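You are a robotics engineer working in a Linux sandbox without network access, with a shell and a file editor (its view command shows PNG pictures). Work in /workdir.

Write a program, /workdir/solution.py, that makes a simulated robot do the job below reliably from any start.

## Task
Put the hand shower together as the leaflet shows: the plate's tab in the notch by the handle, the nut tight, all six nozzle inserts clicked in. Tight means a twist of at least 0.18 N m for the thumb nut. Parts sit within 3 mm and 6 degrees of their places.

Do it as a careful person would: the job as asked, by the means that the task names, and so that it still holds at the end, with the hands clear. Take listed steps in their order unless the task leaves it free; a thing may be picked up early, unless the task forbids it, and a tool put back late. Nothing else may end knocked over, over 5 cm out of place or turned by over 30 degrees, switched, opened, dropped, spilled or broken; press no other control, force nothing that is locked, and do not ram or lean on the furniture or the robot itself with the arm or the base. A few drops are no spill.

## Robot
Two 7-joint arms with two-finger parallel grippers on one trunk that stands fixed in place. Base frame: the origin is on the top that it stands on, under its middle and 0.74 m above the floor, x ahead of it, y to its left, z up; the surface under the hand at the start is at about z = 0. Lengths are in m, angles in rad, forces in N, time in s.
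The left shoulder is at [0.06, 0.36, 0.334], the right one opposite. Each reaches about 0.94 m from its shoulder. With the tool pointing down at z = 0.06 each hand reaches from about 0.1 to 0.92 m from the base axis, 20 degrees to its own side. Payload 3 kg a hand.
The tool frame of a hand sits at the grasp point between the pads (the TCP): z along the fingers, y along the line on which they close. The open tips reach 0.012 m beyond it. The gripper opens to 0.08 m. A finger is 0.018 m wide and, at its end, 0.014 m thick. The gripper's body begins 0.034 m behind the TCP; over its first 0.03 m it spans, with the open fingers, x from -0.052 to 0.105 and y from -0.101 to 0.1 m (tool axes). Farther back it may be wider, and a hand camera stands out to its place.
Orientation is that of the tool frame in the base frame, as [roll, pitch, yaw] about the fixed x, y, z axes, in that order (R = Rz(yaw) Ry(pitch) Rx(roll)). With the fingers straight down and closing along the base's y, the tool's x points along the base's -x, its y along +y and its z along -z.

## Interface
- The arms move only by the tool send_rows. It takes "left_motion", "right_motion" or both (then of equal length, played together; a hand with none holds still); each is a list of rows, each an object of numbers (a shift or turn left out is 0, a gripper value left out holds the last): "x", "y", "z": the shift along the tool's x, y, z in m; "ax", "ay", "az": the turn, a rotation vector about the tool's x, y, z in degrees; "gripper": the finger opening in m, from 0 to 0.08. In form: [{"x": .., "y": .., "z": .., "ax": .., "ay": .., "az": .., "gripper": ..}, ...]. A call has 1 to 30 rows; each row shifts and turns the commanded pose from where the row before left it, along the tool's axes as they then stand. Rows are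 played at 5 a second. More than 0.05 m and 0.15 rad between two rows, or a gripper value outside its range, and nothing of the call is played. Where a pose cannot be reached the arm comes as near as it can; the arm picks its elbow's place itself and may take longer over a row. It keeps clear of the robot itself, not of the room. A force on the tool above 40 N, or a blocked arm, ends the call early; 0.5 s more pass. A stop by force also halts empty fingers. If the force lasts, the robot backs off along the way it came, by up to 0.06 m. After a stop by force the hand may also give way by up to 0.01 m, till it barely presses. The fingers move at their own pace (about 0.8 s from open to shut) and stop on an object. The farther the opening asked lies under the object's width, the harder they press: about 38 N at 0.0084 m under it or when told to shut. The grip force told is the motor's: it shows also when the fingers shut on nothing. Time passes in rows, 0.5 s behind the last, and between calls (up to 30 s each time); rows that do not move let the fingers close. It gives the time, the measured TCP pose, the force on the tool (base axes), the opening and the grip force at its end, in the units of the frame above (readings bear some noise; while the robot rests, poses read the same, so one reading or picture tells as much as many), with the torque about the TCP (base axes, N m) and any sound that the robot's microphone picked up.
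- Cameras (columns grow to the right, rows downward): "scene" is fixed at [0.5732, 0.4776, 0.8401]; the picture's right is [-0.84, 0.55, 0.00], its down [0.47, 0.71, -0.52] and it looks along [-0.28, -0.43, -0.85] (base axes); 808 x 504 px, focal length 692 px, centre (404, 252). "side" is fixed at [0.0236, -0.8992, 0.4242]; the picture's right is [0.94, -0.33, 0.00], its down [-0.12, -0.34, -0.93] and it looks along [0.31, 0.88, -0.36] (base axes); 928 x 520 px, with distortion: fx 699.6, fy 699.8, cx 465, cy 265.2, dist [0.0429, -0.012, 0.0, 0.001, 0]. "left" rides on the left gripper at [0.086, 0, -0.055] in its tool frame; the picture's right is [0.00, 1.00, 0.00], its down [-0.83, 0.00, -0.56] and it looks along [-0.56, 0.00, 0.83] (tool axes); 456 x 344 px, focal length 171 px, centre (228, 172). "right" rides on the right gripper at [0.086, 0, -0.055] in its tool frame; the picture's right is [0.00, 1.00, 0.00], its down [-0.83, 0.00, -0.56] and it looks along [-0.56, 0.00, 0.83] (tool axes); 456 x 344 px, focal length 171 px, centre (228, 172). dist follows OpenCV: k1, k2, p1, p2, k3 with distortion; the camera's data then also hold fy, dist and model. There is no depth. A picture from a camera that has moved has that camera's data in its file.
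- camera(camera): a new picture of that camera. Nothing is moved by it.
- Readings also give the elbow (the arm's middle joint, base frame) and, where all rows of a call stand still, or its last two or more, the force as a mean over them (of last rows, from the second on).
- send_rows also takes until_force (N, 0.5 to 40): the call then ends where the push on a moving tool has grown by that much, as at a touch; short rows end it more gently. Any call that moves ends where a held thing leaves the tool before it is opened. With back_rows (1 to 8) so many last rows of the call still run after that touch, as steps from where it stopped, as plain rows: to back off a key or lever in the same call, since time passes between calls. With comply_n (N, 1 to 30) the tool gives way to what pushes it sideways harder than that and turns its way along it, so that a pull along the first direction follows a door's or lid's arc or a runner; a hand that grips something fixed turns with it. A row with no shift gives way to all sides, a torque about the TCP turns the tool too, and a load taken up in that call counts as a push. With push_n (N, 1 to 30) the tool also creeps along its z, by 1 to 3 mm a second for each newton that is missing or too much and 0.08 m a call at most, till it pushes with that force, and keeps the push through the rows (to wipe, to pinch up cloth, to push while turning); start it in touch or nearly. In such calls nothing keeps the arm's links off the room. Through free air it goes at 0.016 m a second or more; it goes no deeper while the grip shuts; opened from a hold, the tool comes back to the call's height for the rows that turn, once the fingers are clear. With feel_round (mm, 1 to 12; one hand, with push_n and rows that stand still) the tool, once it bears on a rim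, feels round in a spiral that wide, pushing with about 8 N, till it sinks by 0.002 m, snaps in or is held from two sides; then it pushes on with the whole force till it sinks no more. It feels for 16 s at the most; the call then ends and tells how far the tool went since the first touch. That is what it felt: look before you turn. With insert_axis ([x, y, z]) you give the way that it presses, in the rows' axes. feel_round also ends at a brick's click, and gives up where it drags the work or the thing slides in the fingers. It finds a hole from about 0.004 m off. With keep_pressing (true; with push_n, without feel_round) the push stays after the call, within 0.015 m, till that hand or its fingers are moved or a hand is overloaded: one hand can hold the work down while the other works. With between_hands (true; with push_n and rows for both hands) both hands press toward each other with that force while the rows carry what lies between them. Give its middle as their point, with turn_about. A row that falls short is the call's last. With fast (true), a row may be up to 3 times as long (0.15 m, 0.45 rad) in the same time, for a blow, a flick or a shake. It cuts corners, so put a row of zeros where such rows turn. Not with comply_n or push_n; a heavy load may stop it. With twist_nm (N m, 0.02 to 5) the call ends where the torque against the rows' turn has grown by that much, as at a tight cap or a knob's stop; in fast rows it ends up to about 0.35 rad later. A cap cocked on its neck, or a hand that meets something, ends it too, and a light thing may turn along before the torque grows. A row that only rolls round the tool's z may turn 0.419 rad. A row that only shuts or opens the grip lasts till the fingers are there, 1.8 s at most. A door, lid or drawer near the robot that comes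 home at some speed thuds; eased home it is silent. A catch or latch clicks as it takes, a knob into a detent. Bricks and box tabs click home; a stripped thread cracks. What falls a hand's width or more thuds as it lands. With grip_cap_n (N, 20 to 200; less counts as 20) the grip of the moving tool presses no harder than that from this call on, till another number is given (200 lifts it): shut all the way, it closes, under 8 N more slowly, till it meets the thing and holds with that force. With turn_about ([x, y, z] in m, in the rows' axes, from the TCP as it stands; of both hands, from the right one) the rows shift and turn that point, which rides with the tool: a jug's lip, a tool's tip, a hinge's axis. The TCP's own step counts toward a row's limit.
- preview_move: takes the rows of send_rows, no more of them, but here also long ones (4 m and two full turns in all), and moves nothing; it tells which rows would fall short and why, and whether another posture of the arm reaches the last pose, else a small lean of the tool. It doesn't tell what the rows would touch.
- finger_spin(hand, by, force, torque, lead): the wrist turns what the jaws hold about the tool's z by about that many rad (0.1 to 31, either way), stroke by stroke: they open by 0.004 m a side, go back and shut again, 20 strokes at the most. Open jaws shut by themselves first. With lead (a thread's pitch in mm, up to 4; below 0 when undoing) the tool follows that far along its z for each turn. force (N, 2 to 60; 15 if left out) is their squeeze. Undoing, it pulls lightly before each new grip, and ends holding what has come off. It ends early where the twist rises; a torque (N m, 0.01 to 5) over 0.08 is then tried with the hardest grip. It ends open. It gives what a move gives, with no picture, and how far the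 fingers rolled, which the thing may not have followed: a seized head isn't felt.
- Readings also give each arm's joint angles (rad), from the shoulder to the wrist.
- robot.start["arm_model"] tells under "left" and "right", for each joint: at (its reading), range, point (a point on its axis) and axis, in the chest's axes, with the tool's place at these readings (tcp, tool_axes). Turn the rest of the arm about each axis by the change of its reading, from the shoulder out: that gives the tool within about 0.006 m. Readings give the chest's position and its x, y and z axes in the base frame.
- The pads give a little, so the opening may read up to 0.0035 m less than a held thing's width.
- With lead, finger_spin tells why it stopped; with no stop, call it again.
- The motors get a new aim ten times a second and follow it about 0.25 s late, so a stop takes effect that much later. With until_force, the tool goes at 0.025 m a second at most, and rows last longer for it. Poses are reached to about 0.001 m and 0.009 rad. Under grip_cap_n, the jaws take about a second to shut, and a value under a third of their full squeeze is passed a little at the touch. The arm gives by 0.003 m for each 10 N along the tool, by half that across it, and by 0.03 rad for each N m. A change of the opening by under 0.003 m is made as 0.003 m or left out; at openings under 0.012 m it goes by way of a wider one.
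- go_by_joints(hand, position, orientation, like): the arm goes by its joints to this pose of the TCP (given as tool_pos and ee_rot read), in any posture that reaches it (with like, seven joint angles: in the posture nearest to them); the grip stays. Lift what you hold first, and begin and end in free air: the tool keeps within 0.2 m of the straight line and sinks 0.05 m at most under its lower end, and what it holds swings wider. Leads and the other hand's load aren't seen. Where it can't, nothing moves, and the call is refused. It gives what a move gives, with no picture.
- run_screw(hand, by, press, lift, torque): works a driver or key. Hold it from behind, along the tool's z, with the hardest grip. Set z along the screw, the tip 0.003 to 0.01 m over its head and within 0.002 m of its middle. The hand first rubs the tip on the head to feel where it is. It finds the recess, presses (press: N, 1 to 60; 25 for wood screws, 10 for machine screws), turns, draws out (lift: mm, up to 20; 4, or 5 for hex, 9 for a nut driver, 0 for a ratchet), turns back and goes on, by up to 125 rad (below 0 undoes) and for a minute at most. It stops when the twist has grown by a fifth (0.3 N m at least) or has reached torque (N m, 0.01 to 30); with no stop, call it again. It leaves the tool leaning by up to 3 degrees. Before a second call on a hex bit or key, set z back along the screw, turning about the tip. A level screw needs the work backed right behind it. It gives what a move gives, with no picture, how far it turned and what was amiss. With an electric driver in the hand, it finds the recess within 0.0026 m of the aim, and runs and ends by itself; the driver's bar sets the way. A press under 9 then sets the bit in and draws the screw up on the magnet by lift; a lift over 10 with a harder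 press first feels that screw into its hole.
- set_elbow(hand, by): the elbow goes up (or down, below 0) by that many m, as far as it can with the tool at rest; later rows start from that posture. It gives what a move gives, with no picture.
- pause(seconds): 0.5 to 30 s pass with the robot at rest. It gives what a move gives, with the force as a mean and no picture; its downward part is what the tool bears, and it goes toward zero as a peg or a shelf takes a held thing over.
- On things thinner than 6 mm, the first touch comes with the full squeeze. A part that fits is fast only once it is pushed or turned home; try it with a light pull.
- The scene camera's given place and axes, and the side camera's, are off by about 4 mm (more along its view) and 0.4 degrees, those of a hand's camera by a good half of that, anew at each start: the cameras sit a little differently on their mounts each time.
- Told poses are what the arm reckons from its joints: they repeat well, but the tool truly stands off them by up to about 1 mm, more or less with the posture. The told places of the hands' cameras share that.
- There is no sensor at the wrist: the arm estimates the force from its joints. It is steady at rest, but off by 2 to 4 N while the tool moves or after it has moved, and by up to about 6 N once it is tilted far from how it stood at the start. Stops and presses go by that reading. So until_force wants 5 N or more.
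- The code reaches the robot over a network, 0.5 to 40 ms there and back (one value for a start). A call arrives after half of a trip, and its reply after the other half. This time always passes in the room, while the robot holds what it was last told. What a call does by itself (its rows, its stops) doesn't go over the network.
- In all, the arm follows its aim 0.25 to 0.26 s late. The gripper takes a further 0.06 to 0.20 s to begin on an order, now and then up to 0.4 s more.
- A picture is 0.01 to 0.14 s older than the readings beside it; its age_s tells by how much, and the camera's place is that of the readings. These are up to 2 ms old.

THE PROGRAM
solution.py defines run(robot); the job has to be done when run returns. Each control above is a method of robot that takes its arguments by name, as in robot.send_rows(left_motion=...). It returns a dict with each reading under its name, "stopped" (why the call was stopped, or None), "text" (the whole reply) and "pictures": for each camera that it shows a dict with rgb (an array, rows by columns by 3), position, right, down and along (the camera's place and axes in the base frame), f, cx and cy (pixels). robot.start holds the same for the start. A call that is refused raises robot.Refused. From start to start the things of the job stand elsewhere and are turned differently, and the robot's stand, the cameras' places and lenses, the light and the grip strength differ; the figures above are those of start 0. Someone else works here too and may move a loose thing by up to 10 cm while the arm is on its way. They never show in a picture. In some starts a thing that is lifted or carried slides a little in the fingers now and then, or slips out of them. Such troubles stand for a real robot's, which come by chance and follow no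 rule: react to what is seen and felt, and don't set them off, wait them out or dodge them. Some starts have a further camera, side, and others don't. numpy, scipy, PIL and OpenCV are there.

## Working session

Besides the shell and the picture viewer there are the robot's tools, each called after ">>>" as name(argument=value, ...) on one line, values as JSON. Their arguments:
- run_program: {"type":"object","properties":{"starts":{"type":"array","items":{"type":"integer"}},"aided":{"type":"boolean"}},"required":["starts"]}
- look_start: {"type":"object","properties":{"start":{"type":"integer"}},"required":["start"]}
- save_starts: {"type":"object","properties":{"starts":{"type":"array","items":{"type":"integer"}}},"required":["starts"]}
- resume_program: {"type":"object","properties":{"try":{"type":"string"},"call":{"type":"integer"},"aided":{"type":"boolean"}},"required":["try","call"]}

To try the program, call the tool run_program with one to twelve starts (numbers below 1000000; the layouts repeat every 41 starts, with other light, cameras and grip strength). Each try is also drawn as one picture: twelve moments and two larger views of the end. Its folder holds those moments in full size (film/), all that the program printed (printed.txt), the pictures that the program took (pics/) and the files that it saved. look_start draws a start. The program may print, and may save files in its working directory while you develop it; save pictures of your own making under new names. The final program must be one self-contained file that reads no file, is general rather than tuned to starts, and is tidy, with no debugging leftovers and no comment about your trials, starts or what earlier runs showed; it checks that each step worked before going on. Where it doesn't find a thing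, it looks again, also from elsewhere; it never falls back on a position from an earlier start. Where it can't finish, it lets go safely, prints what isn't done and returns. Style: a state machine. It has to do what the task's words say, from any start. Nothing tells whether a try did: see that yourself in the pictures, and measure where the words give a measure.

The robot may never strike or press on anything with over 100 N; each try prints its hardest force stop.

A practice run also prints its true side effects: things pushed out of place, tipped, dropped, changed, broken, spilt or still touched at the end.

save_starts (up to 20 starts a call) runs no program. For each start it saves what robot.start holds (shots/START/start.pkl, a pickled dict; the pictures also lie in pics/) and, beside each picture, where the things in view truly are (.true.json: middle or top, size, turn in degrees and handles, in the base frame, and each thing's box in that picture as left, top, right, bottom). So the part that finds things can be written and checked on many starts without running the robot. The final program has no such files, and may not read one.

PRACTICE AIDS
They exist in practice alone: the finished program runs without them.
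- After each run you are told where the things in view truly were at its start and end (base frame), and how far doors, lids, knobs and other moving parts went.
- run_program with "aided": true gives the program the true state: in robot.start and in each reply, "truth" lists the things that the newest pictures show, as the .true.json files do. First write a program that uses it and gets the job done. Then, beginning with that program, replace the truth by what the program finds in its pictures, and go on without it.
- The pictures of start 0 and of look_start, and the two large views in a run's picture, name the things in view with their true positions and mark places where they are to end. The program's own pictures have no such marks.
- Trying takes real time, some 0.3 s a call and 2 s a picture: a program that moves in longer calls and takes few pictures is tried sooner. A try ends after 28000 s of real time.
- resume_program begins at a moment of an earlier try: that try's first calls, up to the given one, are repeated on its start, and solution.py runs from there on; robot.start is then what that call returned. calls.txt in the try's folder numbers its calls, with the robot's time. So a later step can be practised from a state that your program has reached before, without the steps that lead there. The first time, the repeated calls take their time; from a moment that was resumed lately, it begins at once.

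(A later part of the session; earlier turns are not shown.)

>>> run_program(starts=[123,124,125,126,127,128,129,130,136,157,161,163])

```text
start 123: the program ran to its end; ended at 834 s after 599 calls; force stops 0; side effects: none; picture: runs/052_start123/film.png
truly, at the start (base frame, m): shower body middle [0.19, -0.091, 0.028], turned -67.0 degrees; flow disc middle [0.197, 0.118, 0.005], turned -68.0 degrees; rotor middle [0.099, 0.207, 0.006], turned -75.0 degrees; face plate middle [0.346, 0.177, 0.01], turned -63.0 degrees; spray ring middle [0.336, 0.31, 0.004], turned -118.0 degrees; nozzle insert middle [0.349, -0.225, 0.015], turned -90.0 degrees; nozzle insert middle [0.349, -0.28, 0.015], turned -90.0 degrees; nozzle insert middle [0.349, -0.335, 0.015], turned -90.0 degrees; nozzle insert middle [0.401, -0.225, 0.015], turned -90.0 degrees; nozzle insert middle [0.401, -0.28, 0.015], turned -90.0 degrees; nozzle insert middle [0.401, -0.335, 0.015], turned -90.0 degrees; thumb nut middle [0.255, -0.373, 0.006], turned -75.0 degrees; leaflet middle [0.561, -0.108, 0.133], turned -85.0 degrees
truly, at the end (base frame, m): shower body middle [0.298, 0.131, 0.028], turned -126.0 degrees; rotor middle [0.341, 0.191, 0.027], turned 3.0 degrees; face plate middle [0.34, 0.188, 0.04], turned -126.0 degrees; spray ring middle [0.342, 0.191, 0.044], turned -29.0 degrees; nozzle insert middle [0.311, 0.213, 0.041], turned -67.0 degrees; nozzle insert middle [0.376, 0.206, 0.041], turned 8.0 degrees; nozzle insert middle [0.307, 0.175, 0.041], turned 101.0 degrees; nozzle insert middle [0.338, 0.153, 0.041], turned 129.0 degrees; nozzle insert middle [0.346, 0.228, 0.041], turned 174.0 degrees; nozzle insert middle [0.372, 0.168, 0.041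], turned -94.0 degrees; thumb nut middle [0.341, 0.19, 0.055], turned 126.0 degrees
flow disc fitted
rotor fitted
face plate fitted
spray ring fitted
the handle is out of reach
thumb nut fitted
nozzle insert fitted
nozzle insert fitted
nozzle insert fitted
nozzle insert fitted
nozzle insert fitted
nozzle insert fitted
The hand shower is put together.

start 124: the program ran to its end; ended at 601 s after 457 calls; force stops 0; side effects: none; picture: runs/052_start124/film.png
truly, at the start (base frame, m): shower body middle [0.227, -0.261, 0.028], turned -93.0 degrees; flow disc middle [0.109, -0.134, 0.005], turned -118.0 degrees; rotor middle [0.137, -0.061, 0.006], turned -59.0 degrees; face plate middle [0.352, -0.022, 0.01], turned -70.0 degrees; spray ring middle [0.186, 0.015, 0.004], turned -86.0 degrees; nozzle insert middle [0.349, -0.425, 0.015], turned -90.0 degrees; nozzle insert middle [0.349, -0.48, 0.015], turned -90.0 degrees; nozzle insert middle [0.349, -0.535, 0.015], turned -90.0 degrees; nozzle insert middle [0.401, -0.425, 0.015], turned -90.0 degrees; nozzle insert middle [0.401, -0.48, 0.015], turned -90.0 degrees; nozzle insert middle [0.401, -0.535, 0.015], turned -90.0 degrees; thumb nut middle [0.236, -0.49, 0.006], turned -104.0 degrees; leaflet middle [0.567, -0.184, 0.133], turned -93.0 degrees
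truly, at the end (base frame, m): shower body middle [0.29, 0.04, 0.028], turned -97.0 degrees; flow disc middle [0.299, 0.113, 0.017], turned -76.0 degrees; face plate middle [0.298, 0.11, 0.04], turned -97.0 degrees; spray ring middle [0.299, 0.114, 0.044], turned -70.0 degrees; nozzle insert middle [0.337, 0.109, 0.041], turned -97.0 degrees; nozzle insert middle [0.261, 0.117, 0.041], turned -82.0 degrees; nozzle insert middle [0.322, 0.143, 0.041], turned -66.0 degrees; nozzle insert middle [0.314, 0.078, 0.041], turned -11.0 degrees; nozzle insert middle [0.276, 0.083, 0.041], turned 23.0 degrees; nozzle insert middle [0.284, 0.148, 0.041], turned 8.0 degrees; thumb nut middle [0.299, 0.112, 0.055], turned -104.0 degrees
flow disc fitted
rotor fitted
face plate fitted
spray ring fitted
thumb nut fitted
nozzle insert fitted
nozzle insert fitted
nozzle insert fitted
nozzle insert fitted
nozzle insert fitted
nozzle insert fitted
The hand shower is put together.

start 125: the program ran to its end; ended at 906 s after 655 calls; force stops 0; side effects: none; picture: runs/052_start125/film.png
truly, at the start (base frame, m): shower body middle [0.203, -0.208, 0.028], turned -90.0 degrees; flow disc middle [0.205, 0.03, 0.005], turned -102.0 degrees; rotor middle [0.113, 0.091, 0.006], turned -90.0 degrees; face plate middle [0.339, 0.073, 0.01], turned -102.0 degrees; spray ring middle [0.396, 0.209, 0.004], turned -98.0 degrees; nozzle insert middle [0.349, -0.325, 0.015], turned -90.0 degrees; nozzle insert middle [0.349, -0.38, 0.015], turned -90.0 degrees; nozzle insert middle [0.349, -0.435, 0.015], turned -90.0 degrees; nozzle insert middle [0.401, -0.325, 0.015], turned -90.0 degrees; nozzle insert middle [0.401, -0.38, 0.015], turned -90.0 degrees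; nozzle insert middle [0.401, -0.435, 0.015], turned -90.0 degrees; thumb nut middle [0.214, -0.471, 0.006], turned -109.0 degrees; leaflet middle [0.602, -0.082, 0.133], turned -93.0 degrees
truly, at the end (base frame, m): shower body middle [0.278, 0.036, 0.028], turned -106.0 degrees; flow disc middle [0.298, 0.107, 0.017], turned -118.0 degrees; rotor middle [0.298, 0.107, 0.027], turned -45.0 degrees; face plate middle [0.297, 0.104, 0.04], turned -106.0 degrees; spray ring middle [0.298, 0.108, 0.044], turned -158.0 degrees; nozzle insert middle [0.261, 0.117, 0.041], turned 172.0 degrees; nozzle insert middle [0.325, 0.134, 0.041], turned 131.0 degrees; nozzle insert middle [0.307, 0.07, 0.041], turned -153.0 degrees; nozzle insert middle [0.271, 0.08, 0.041], turned 44.0 degrees; nozzle insert middle [0.288, 0.144, 0.041], turned 132.0 degrees; nozzle insert middle [0.334, 0.097, 0.041], turned 75.0 degrees; thumb nut middle [0.298, 0.107, 0.055], turned -141.0 degrees
flow disc fitted
rotor fitted
face plate fitted
spray ring fitted
set_down: the thumb nut left the fingers
the thumb nut is not in its place
the thumb nut lay upside down
thumb nut fitted
nozzle insert fitted
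nozzle insert fitted
nozzle insert fitted
put_in_hole: the nozzle insert left the fingers
the nozzle insert is not in its place
the nozzle insert lay tilted by 180 degrees
the nozzle insert lay tilted by 180 degrees
the nozzle insert lay tilted by 60 degrees
nozzle insert fitted
nozzle insert fitted
nozzle insert fitted
The hand shower is put together.

start 126: the program ran to its end; ended at 596 s after 449 calls; force stops 0; side effects: none; picture: runs/052_start126/film.png
truly, at the start (base frame, m): shower body middle [0.239, -0.318, 0.028], turned -94.0 degrees; flow disc middle [0.186, -0.105, 0.005], turned -85.0 degrees; rotor middle [0.231, -0.03, 0.006], turned -62.0 degrees; face plate middle [0.376, -0.072, 0.01], turned -75.0 degrees; spray ring middle [0.374, 0.094, 0.004], turned -127.0 degrees; nozzle insert middle [0.349, -0.425, 0.015], turned -90.0 degrees; nozzle insert middle [0.349, -0.48, 0.015], turned -90.0 degrees; nozzle insert middle [0.349, -0.535, 0.015], turned -90.0 degrees; nozzle insert middle [0.401, -0.425, 0.015], turned -90.0 degrees; nozzle insert middle [0.401, -0.48, 0.015], turned -90.0 degrees; nozzle insert middle [0.401, -0.535, 0.015], turned -90.0 degrees; thumb nut middle [0.14, -0.555, 0.006], turned -61.0 degrees; leaflet middle [0.595, -0.285, 0.133], turned -88.0 degrees
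truly, at the end (base frame, m): shower body middle [0.291, 0.04, 0.028], turned -99.0 degrees; flow disc middle [0.303, 0.113, 0.017], turned -88.0 degrees; rotor middle [0.303, 0.112, 0.027], turned -83.0 degrees; face plate middle [0.303, 0.109, 0.04], turned -100.0 degrees; spray ring middle [0.304, 0.113, 0.044], turned 170.0 degrees; nozzle insert middle [0.317, 0.077, 0.041], turned 97.0 degrees; nozzle insert middle [0.266, 0.118, 0.041], turned 47.0 degrees; nozzle insert middle [0.327, 0.141, 0.041], turned -72.0 degrees; nozzle insert middle [0.341, 0.106, 0.041], turned 66.0 degrees; nozzle insert middle [0.279, 0.083, 0.041], turned -73.0 degrees; nozzle insert middle [0.29, 0.148, 0.041], turned 6.0 degrees; thumb nut middle [0.303, 0.113, 0.055], turned -111.0 degrees
put_on_stud: the flow disc left the fingers
flow disc fitted
rotor fitted
the plate's tab has missed the notch
face plate fitted
spray ring fitted
thumb nut fitted
nozzle insert fitted
nozzle insert fitted
nozzle insert fitted
nozzle insert fitted
nozzle insert fitted
nozzle insert fitted
The hand shower is put together.

start 127: the program ran to its end; ended at 680 s after 506 calls; force stops 0; side effects: none; picture: runs/052_start127/film.png
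truly, at the start (base frame, m): shower body middle [0.253, -0.334, 0.028], turned -90.0 degrees; flow disc middle [0.142, -0.063, 0.005], turned -60.0 degrees; rotor middle [0.182, 0.027, 0.006], turned -76.0 degrees; face plate middle [0.353, -0.034, 0.01], turned -56.0 degrees; spray ring middle [0.269, 0.098, 0.004], turned -114.0 degrees; nozzle insert middle [0.349, -0.425, 0.015], turned -90.0 degrees; nozzle insert middle [0.349, -0.48, 0.015], turned -90.0 degrees; nozzle insert middle [0.349, -0.535, 0.015], turned -90.0 degrees; nozzle insert middle [0.401, -0.425, 0.015], turned -90.0 degrees; nozzle insert middle [0.401, -0.48, 0.015], turned -90.0 degrees; nozzle insert middle [0.401, -0.535, 0.015], turned -90.0 degrees; thumb nut middle [0.147, -0.51, 0.006], turned -108.0 degrees; leaflet middle [0.604, -0.224, 0.133], turned -91.0 degrees
truly, at the end (base frame, m): shower body middle [0.295, 0.044, 0.028], turned -94.0 degrees; flow disc middle [0.3, 0.116, 0.017], turned -20.0 degrees; rotor middle [0.3, 0.116, 0.027], turned -65.0 degrees; face plate middle [0.299, 0.113, 0.04], turned -93.0 degrees; spray ring middle [0.3, 0.117, 0.044], turned -173.0 degrees; nozzle insert middle [0.316, 0.083, 0.041], turned 116.0 degrees; nozzle insert middle [0.282, 0.151, 0.041], turned 99.0 degrees; nozzle insert middle [0.337, 0.115, 0.041], turned 90.0 degrees; nozzle insert middle [0.279, 0.085, 0.041], turned -78.0 degrees; nozzle insert middle [0.261, 0.119, 0.041], turned 56.0 degrees; nozzle insert middle [0.32, 0.149, 0.041], turned -63.0 degrees; thumb nut middle [0.3, 0.117, 0.055], turned -59.0 degrees
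flow disc fitted
rotor fitted
face plate fitted
spray ring fitted
thumb nut fitted
nozzle insert fitted
nozzle insert fitted
nozzle insert fitted
put_in_hole: the nozzle insert left the fingers
the nozzle insert is not in its place
nozzle insert fitted
nozzle insert fitted
nozzle insert fitted
The hand shower is put together.

start 128: the program ran to its end; ended at 624 s after 471 calls; force stops 0; side effects: none; picture: runs/052_start128/film.png
truly, at the start (base frame, m): shower body middle [0.233, -0.307, 0.028], turned -85.0 degrees; flow disc middle [0.258, -0.046, 0.005], turned -105.0 degrees; rotor middle [0.113, 0.033, 0.006], turned -76.0 degrees; face plate middle [0.402, 0.017, 0.01], turned -86.0 degrees; spray ring middle [0.221, 0.071, 0.004], turned -105.0 degrees; nozzle insert middle [0.349, -0.375, 0.015], turned -90.0 degrees; nozzle insert middle [0.349, -0.43, 0.015], turned -90.0 degrees; nozzle insert middle [0.349, -0.485, 0.015], turned -90.0 degrees; nozzle insert middle [0.401, -0.375, 0.015], turned -90.0 degrees; nozzle insert middle [0.401, -0.43, 0.015], turned -90.0 degrees; nozzle insert middle [0.401, -0.485, 0.015], turned -90.0 degrees; thumb nut middle [0.122, -0.49, 0.006], turned -108.0 degrees; leaflet middle [0.586, -0.193, 0.133], turned -91.0 degrees
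truly, at the end (base frame, m): shower body middle [0.291, 0.04, 0.028], turned -100.0 degrees; flow disc middle [0.304, 0.112, 0.017], turned -15.0 degrees; face plate middle [0.303, 0.109, 0.04], turned -100.0 degrees; spray ring middle [0.304, 0.113, 0.044], turned -60.0 degrees; nozzle insert middle [0.328, 0.142, 0.041], turned 129.0 degrees; nozzle insert middle [0.317, 0.077, 0.041], turned 140.0 degrees; nozzle insert middle [0.266, 0.119, 0.041], turned 5.0 degrees; nozzle insert middle [0.291, 0.149, 0.041], turned 21.0 degrees; nozzle insert middle [0.341, 0.106, 0.041], turned 50.0 degrees; nozzle insert middle [0.279, 0.084, 0.041], turned -70.0 degrees; thumb nut middle [0.304, 0.112, 0.055], turned -158.0 degrees
flow disc fitted
rotor fitted
face plate fitted
spray ring fitted
set_down: the thumb nut left the fingers
the thumb nut is not in its place
thumb nut fitted
nozzle insert fitted
nozzle insert fitted
nozzle insert fitted
nozzle insert fitted
nozzle insert fitted
nozzle insert fitted
The hand shower is put together.

start 129: the program ran to its end; ended at 644 s after 500 calls; force stops 0; side effects: none; picture: runs/052_start129/film.png
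truly, at the start (base frame, m): shower body middle [0.2, -0.258, 0.028], turned -90.0 degrees; flow disc middle [0.225, -0.067, 0.005], turned -124.0 degrees; rotor middle [0.144, -0.048, 0.006], turned -70.0 degrees; face plate middle [0.359, 0.042, 0.01], turned -80.0 degrees; spray ring middle [0.218, 0.141, 0.004], turned -103.0 degrees; nozzle insert middle [0.349, -0.375, 0.015], turned -90.0 degrees; nozzle insert middle [0.349, -0.43, 0.015], turned -90.0 degrees; nozzle insert middle [0.349, -0.485, 0.015], turned -90.0 degrees; nozzle insert middle [0.401, -0.375, 0.015], turned -90.0 degrees; nozzle insert middle [0.401, -0.43, 0.015], turned -90.0 degrees; nozzle insert middle [0.401, -0.485, 0.015], turned -90.0 degrees; thumb nut middle [0.212, -0.428, 0.006], turned -65.0 degrees; leaflet middle [0.561, -0.048, 0.133], turned -95.0 degrees
truly, at the end (base frame, m): shower body middle [0.291, 0.037, 0.028], turned -102.0 degrees; flow disc middle [0.306, 0.109, 0.017], turned -150.0 degrees; face plate middle [0.305, 0.105, 0.04], turned -101.0 degrees; spray ring middle [0.306, 0.109, 0.044], turned 136.0 degrees; nozzle insert middle [0.318, 0.072, 0.041], turned 79.0 degrees; nozzle insert middle [0.281, 0.08, 0.041], turned 143.0 degrees; nozzle insert middle [0.293, 0.144, 0.041], turned -12.0 degrees; nozzle insert middle [0.343, 0.101, 0.041], turned 34.0 degrees; nozzle insert middle [0.331, 0.137, 0.041], turned -86.0 degrees; nozzle insert middle [0.268, 0.115, 0.041], turned 64.0 degrees; thumb nut middle [0.305, 0.108, 0.055], turned -63.0 degrees
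flow disc fitted
rotor fitted
face plate fitted
spray ring fitted
put_on_stud: the thumb nut left the fingers
the thumb nut is not in its place
thumb nut fitted
nozzle insert fitted
nozzle insert fitted
nozzle insert fitted
nozzle insert fitted
nozzle insert fitted
nozzle insert fitted
The hand shower is put together.

start 130: the program ran to its end; ended at 569 s after 445 calls; force stops 0; side effects: none; picture: runs/052_start130/film.png
truly, at the start (base frame, m): shower body middle [0.217, -0.281, 0.028], turned -110.0 degrees; flow disc middle [0.144, -0.059, 0.005], turned -115.0 degrees; rotor middle [0.249, -0.038, 0.006], turned -77.0 degrees; face plate middle [0.361, -0.042, 0.01], turned -32.0 degrees; spray ring middle [0.369, 0.084, 0.004], turned -97.0 degrees; nozzle insert middle [0.349, -0.425, 0.015], turned -90.0 degrees; nozzle insert middle [0.349, -0.48, 0.015], turned -90.0 degrees; nozzle insert middle [0.349, -0.535, 0.015], turned -90.0 degrees; nozzle insert middle [0.401, -0.425, 0.015], turned -90.0 degrees; nozzle insert middle [0.401, -0.48, 0.015], turned -90.0 degrees; nozzle insert middle [0.401, -0.535, 0.015], turned -90.0 degrees; thumb nut middle [0.25, -0.567, 0.006], turned -67.0 degrees; leaflet middle [0.581, -0.281, 0.133], turned -88.0 degrees
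truly, at the end (base frame, m): shower body middle [0.286, 0.042, 0.028], turned -105.0 degrees; flow disc middle [0.304, 0.113, 0.017], turned -50.0 degrees; rotor middle [0.305, 0.113, 0.027], turned -101.0 degrees; face plate middle [0.303, 0.11, 0.04], turned -104.0 degrees; spray ring middle [0.305, 0.114, 0.044], turned -159.0 degrees; nozzle insert middle [0.278, 0.087, 0.041], turned 136.0 degrees; nozzle insert middle [0.294, 0.15, 0.041], turned 16.0 degrees; nozzle insert middle [0.341, 0.104, 0.041], turned 90.0 degrees; nozzle insert middle [0.314, 0.077, 0.041], turned -75.0 degrees; nozzle insert middle [0.267, 0.123, 0.041], turned 45.0 degrees; nozzle insert middle [0.331, 0.141, 0.041], turned -59.0 degrees; thumb nut middle [0.304, 0.113, 0.055], turned -137.0 degrees
flow disc fitted
rotor fitted
face plate fitted
spray ring fitted
thumb nut fitted
nozzle insert fitted
nozzle insert fitted
nozzle insert fitted
nozzle insert fitted
nozzle insert fitted
nozzle insert fitted
The hand shower is put together.

start 136: the program ran to its end; ended at 928 s after 657 calls; force stops 0; side effects: none; picture: runs/052_start136/film.png
truly, at the start (base frame, m): shower body middle [0.2, -0.243, 0.028], turned -90.0 degrees; flow disc middle [0.069, -0.083, 0.005], turned -110.0 degrees; rotor middle [0.089, 0.004, 0.006], turned -87.0 degrees; face plate middle [0.298, 0.043, 0.01], turned -58.0 degrees; spray ring middle [0.115, 0.167, 0.004], turned -88.0 degrees; nozzle insert middle [0.299, -0.375, 0.015], turned -90.0 degrees; nozzle insert middle [0.299, -0.43, 0.015], turned -90.0 degrees; nozzle insert middle [0.299, -0.485, 0.015], turned -90.0 degrees; nozzle insert middle [0.351, -0.375, 0.015], turned -90.0 degrees; nozzle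 insert middle [0.351, -0.43, 0.015], turned -90.0 degrees; nozzle insert middle [0.351, -0.485, 0.015], turned -90.0 degrees; thumb nut middle [0.063, -0.478, 0.006], turned -52.0 degrees; leaflet middle [0.544, -0.113, 0.133], turned -93.0 degrees
truly, at the end (base frame, m): shower body middle [0.299, 0.037, 0.028], turned -98.0 degrees; flow disc middle [0.309, 0.109, 0.017], turned 175.0 degrees; rotor middle [0.309, 0.109, 0.027], turned -93.0 degrees; face plate middle [0.309, 0.105, 0.04], turned -97.0 degrees; spray ring middle [0.309, 0.109, 0.044], turned 131.0 degrees; nozzle insert middle [0.324, 0.074, 0.041], turned -122.0 degrees; nozzle insert middle [0.332, 0.139, 0.041], turned 85.0 degrees; nozzle insert middle [0.295, 0.144, 0.041], turned 144.0 degrees; nozzle insert middle [0.347, 0.104, 0.041], turned 8.0 degrees; nozzle insert middle [0.286, 0.079, 0.041], turned 144.0 degrees; nozzle insert middle [0.272, 0.114, 0.041], turned 51.0 degrees; thumb nut middle [0.309, 0.109, 0.055], turned -88.0 degrees
put_on_stud: the flow disc left the fingers
the flow disc is not in its place
the flow disc lay tilted by 0 degrees
flow disc fitted
rotor fitted
the plate's tab has missed the notch
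face plate fitted
spray ring fitted
thumb nut fitted
the nozzle insert left the fingers
the nozzle insert is not in its place
the nozzle insert lay tilted by 180 degrees
nozzle insert fitted
nozzle insert fitted
nozzle insert fitted
nozzle insert fitted
nozzle insert fitted
nozzle insert fitted
The hand shower is put together.

start 157: the program ran to its end; ended at 619 s after 467 calls; force stops 0; side effects: none; picture: runs/052_start157/film.png
truly, at the start (base frame, m): shower body middle [0.225, -0.304, 0.028], turned -78.0 degrees; flow disc middle [0.166, -0.107, 0.005], turned -88.0 degrees; rotor middle [0.094, 0.079, 0.006], turned -105.0 degrees; face plate middle [0.355, -0.053, 0.01], turned -60.0 degrees; spray ring middle [0.347, 0.068, 0.004], turned -84.0 degrees; nozzle insert middle [0.349, -0.375, 0.015], turned -90.0 degrees; nozzle insert middle [0.349, -0.43, 0.015], turned -90.0 degrees; nozzle insert middle [0.349, -0.485, 0.015], turned -90.0 degrees; nozzle insert middle [0.401, -0.375, 0.015], turned -90.0 degrees; nozzle insert middle [0.401, -0.43, 0.015], turned -90.0 degrees; nozzle insert middle [0.401, -0.485, 0.015], turned -90.0 degrees; thumb nut middle [0.265, -0.533, 0.006], turned -64.0 degrees; leaflet middle [0.558, -0.065, 0.133], turned -88.0 degrees
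truly, at the end (base frame, m): shower body middle [0.286, 0.041, 0.028], turned -106.0 degrees; flow disc middle [0.306, 0.111, 0.017], turned -175.0 degrees; rotor middle [0.306, 0.11, 0.027], turned -88.0 degrees; face plate middle [0.306, 0.108, 0.04], turned -105.0 degrees; spray ring middle [0.306, 0.111, 0.044], turned -175.0 degrees; nozzle insert middle [0.316, 0.074, 0.041], turned 89.0 degrees; nozzle insert middle [0.279, 0.084, 0.041], turned 136.0 degrees; nozzle insert middle [0.334, 0.138, 0.041], turned -79.0 degrees; nozzle insert middle [0.343, 0.101, 0.041], turned 60.0 degrees; nozzle insert middle [0.27, 0.121, 0.041], turned 30.0 degrees; nozzle insert middle [0.297, 0.148, 0.041], turned 0.0 degrees; thumb nut middle [0.306, 0.111, 0.055], turned -162.0 degrees
flow disc fitted
rotor fitted
face plate fitted
spray ring fitted
thumb nut fitted
nozzle insert fitted
nozzle insert fitted
nozzle insert fitted
nozzle insert fitted
nozzle insert fitted
nozzle insert fitted
The hand shower is put together.

start 161: the program ran to its end; ended at 649 s after 488 calls; force stops 0; side effects: none; picture: runs/052_start161/film.png
truly, at the start (base frame, m): shower body middle [0.223, -0.29, 0.028], turned -81.0 degrees; flow disc middle [0.166, -0.012, 0.005], turned -80.0 degrees; rotor middle [0.081, 0.048, 0.006], turned -101.0 degrees; face plate middle [0.347, 0.044, 0.01], turned -66.0 degrees; spray ring middle [0.231, 0.095, 0.004], turned -107.0 degrees; nozzle insert middle [0.349, -0.375, 0.015], turned -90.0 degrees; nozzle insert middle [0.349, -0.43, 0.015], turned -90.0 degrees; nozzle insert middle [0.349, -0.485, 0.015], turned -90.0 degrees; nozzle insert middle [0.401, -0.375, 0.015], turned -90.0 degrees; nozzle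 insert middle [0.401, -0.43, 0.015], turned -90.0 degrees; nozzle insert middle [0.401, -0.485, 0.015], turned -90.0 degrees; thumb nut middle [0.202, -0.495, 0.006], turned -82.0 degrees; leaflet middle [0.545, -0.073, 0.133], turned -93.0 degrees
truly, at the end (base frame, m): shower body middle [0.285, 0.045, 0.028], turned -101.0 degrees; rotor middle [0.298, 0.116, 0.027], turned -154.0 degrees; face plate middle [0.297, 0.113, 0.04], turned -100.0 degrees; spray ring middle [0.298, 0.117, 0.044], turned 162.0 degrees; nozzle insert middle [0.335, 0.11, 0.041], turned -176.0 degrees; nozzle insert middle [0.311, 0.081, 0.041], turned 95.0 degrees; nozzle insert middle [0.285, 0.153, 0.041], turned -39.0 degrees; nozzle insert middle [0.322, 0.146, 0.041], turned -115.0 degrees; nozzle insert middle [0.274, 0.088, 0.041], turned 37.0 degrees; nozzle insert middle [0.26, 0.123, 0.041], turned 65.0 degrees; thumb nut middle [0.298, 0.117, 0.055], turned -62.0 degrees
flow disc fitted
rotor fitted
face plate fitted
spray ring fitted
thumb nut fitted
nozzle insert fitted
nozzle insert fitted
nozzle insert fitted
nozzle insert fitted
nozzle insert fitted
nozzle insert fitted
The hand shower is put together.

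start 163: the program ran to its end; ended at 683 s after 502 calls; force stops 0; side effects: none; picture: runs/052_start163/film.png
truly, at the start (base frame, m): shower body middle [0.203, -0.268, 0.028], turned -85.0 degrees; flow disc middle [0.179, -0.07, 0.005], turned -69.0 degrees; rotor middle [0.124, 0.027, 0.006], turned -125.0 degrees; face plate middle [0.347, 0.031, 0.01], turned -85.0 degrees; spray ring middle [0.144, 0.136, 0.004], turned -128.0 degrees; nozzle insert middle [0.299, -0.375, 0.015], turned -90.0 degrees; nozzle insert middle [0.299, -0.43, 0.015], turned -90.0 degrees; nozzle insert middle [0.299, -0.485, 0.015], turned -90.0 degrees; nozzle insert middle [0.351, -0.375, 0.015], turned -90.0 degrees; nozzle insert middle [0.351, -0.43, 0.015], turned -90.0 degrees; nozzle insert middle [0.351, -0.485, 0.015], turned -90.0 degrees; thumb nut middle [0.145, -0.53, 0.006], turned -93.0 degrees; leaflet middle [0.536, -0.245, 0.133], turned -94.0 degrees
truly, at the end (base frame, m): shower body middle [0.283, 0.041, 0.028], turned -107.0 degrees; flow disc middle [0.304, 0.111, 0.017], turned -137.0 degrees; rotor middle [0.304, 0.111, 0.027], turned 148.0 degrees; face plate middle [0.304, 0.108, 0.04], turned -107.0 degrees; spray ring middle [0.305, 0.11, 0.044], turned 127.0 degrees; nozzle insert middle [0.341, 0.1, 0.041], turned -108.0 degrees; nozzle insert middle [0.277, 0.085, 0.041], turned 149.0 degrees; nozzle insert middle [0.268, 0.122, 0.041], turned -93.0 degrees; nozzle insert middle [0.333, 0.137, 0.041], turned -17.0 degrees; nozzle insert middle [0.313, 0.074, 0.041], turned 45.0 degrees; nozzle insert middle [0.296, 0.148, 0.041], turned -18.0 degrees; thumb nut middle [0.304, 0.111, 0.055], turned -116.0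 degrees
flow disc fitted
rotor fitted
face plate fitted
spray ring fitted
thumb nut fitted
nozzle insert fitted
nozzle insert fitted
nozzle insert fitted
nozzle insert fitted
nozzle insert fitted
nozzle insert fitted
The hand shower is put together.
```

View /workdir/runs/052_start123/film.png

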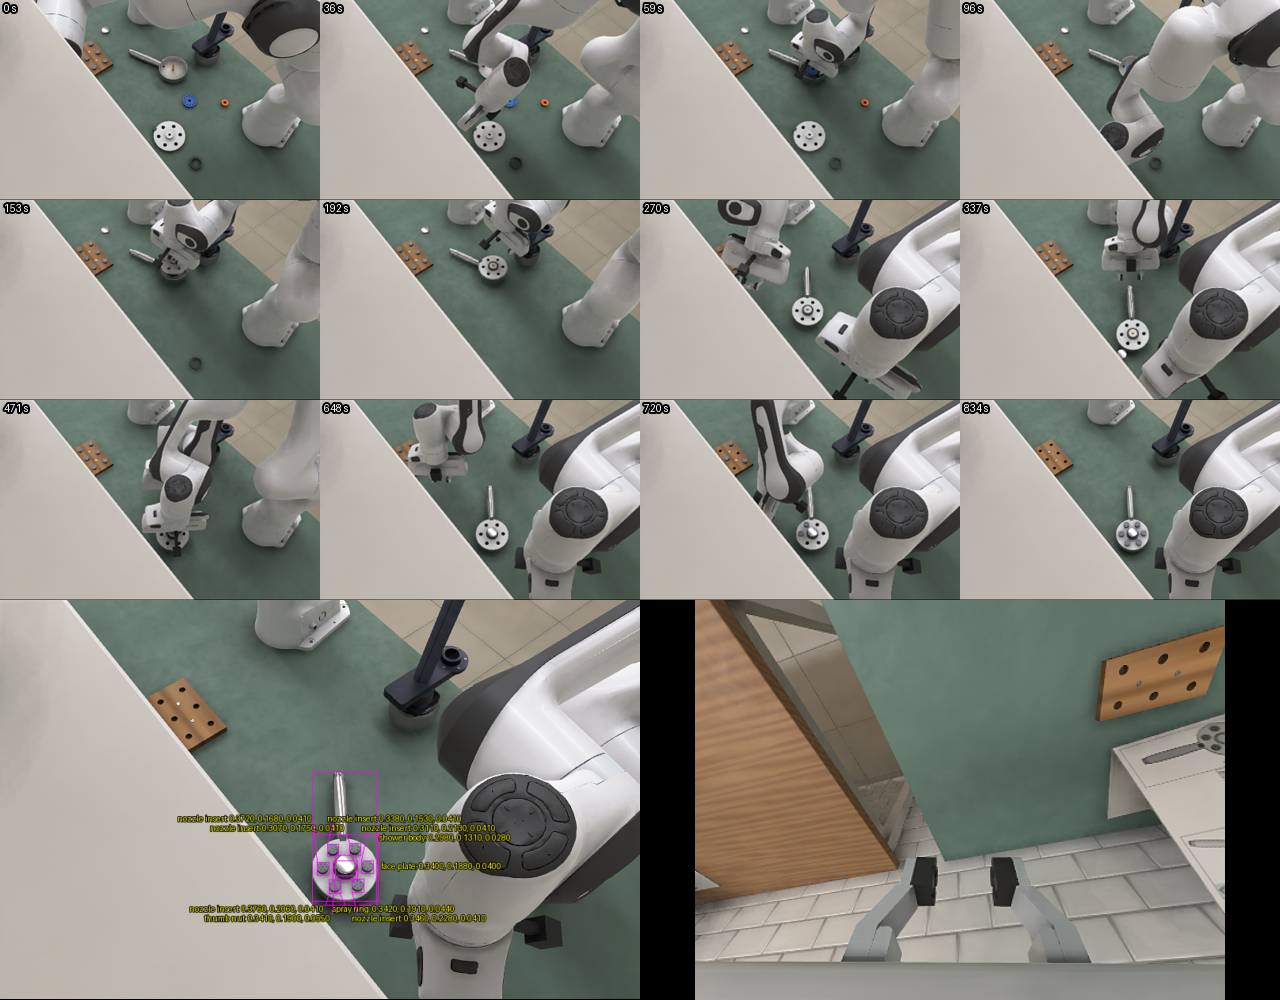

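```bash
cd /workdir; grep -oh "heard: [^']*'" runs/*/x_dev.txt | sed 's/[0-9.]\+/N/g' | sort | uniq -c | sort -rn | head; ls runs/052_start136/film runs/052_start136/pics | tail -30 | tr '\n' ' '
```

```text
    239 heard: snap'
     34 heard: thud'
      3 heard: pop'
      1 heard: thud, thud, thud, thud'
      1 heard: thud, thud'
570_right.json 570_right.png 581_right.json 581_right.png 592_right.json 592_right.png 598_right.json 598_right.png 612_right.json 612_right.png 625_right.json 625_right.png 631_right.json 631_right.png 643_right.json 643_right.png 653_right.json 653_right.png 659_right.json 659_right.png 669_right.json 669_right.png 680_right.json 680_right.png 686_right.json 686_right.png 700_right.json 700_right.png 710_right.json 710_right.png 
```

```bash
cd /workdir; cat > dev/ends.py <<'F'
import sys,glob,cv2,numpy as np,re
ims=[]
for d in sorted(glob.glob(f'runs/{sys.argv[1]}_start*')):
    f=sorted(glob.glob(d+'/pics/*_right.png')+glob.glob(d+'/pics/*_left.png'),key=lambda s:int(re.findall(r'(\d+)_[rl]',s)[-1]))[-1]
    im=cv2.imread(f)[10:170,148:308];im=cv2.resize(im,(240,240),interpolation=cv2.INTER_CUBIC);cv2.putText(im,d.split('start')[1],(4,16),0,.55,(0,255,255),2);ims.append(im)
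while len(ims)%6:ims.append(0*ims[0])
cv2.imwrite('dev/m.png',np.vstack([np.hstack(ims[k:k+6]) for k in range(0,len(ims),6)]))
F
python3 dev/ends.py 052
```

```text
(no output)
```

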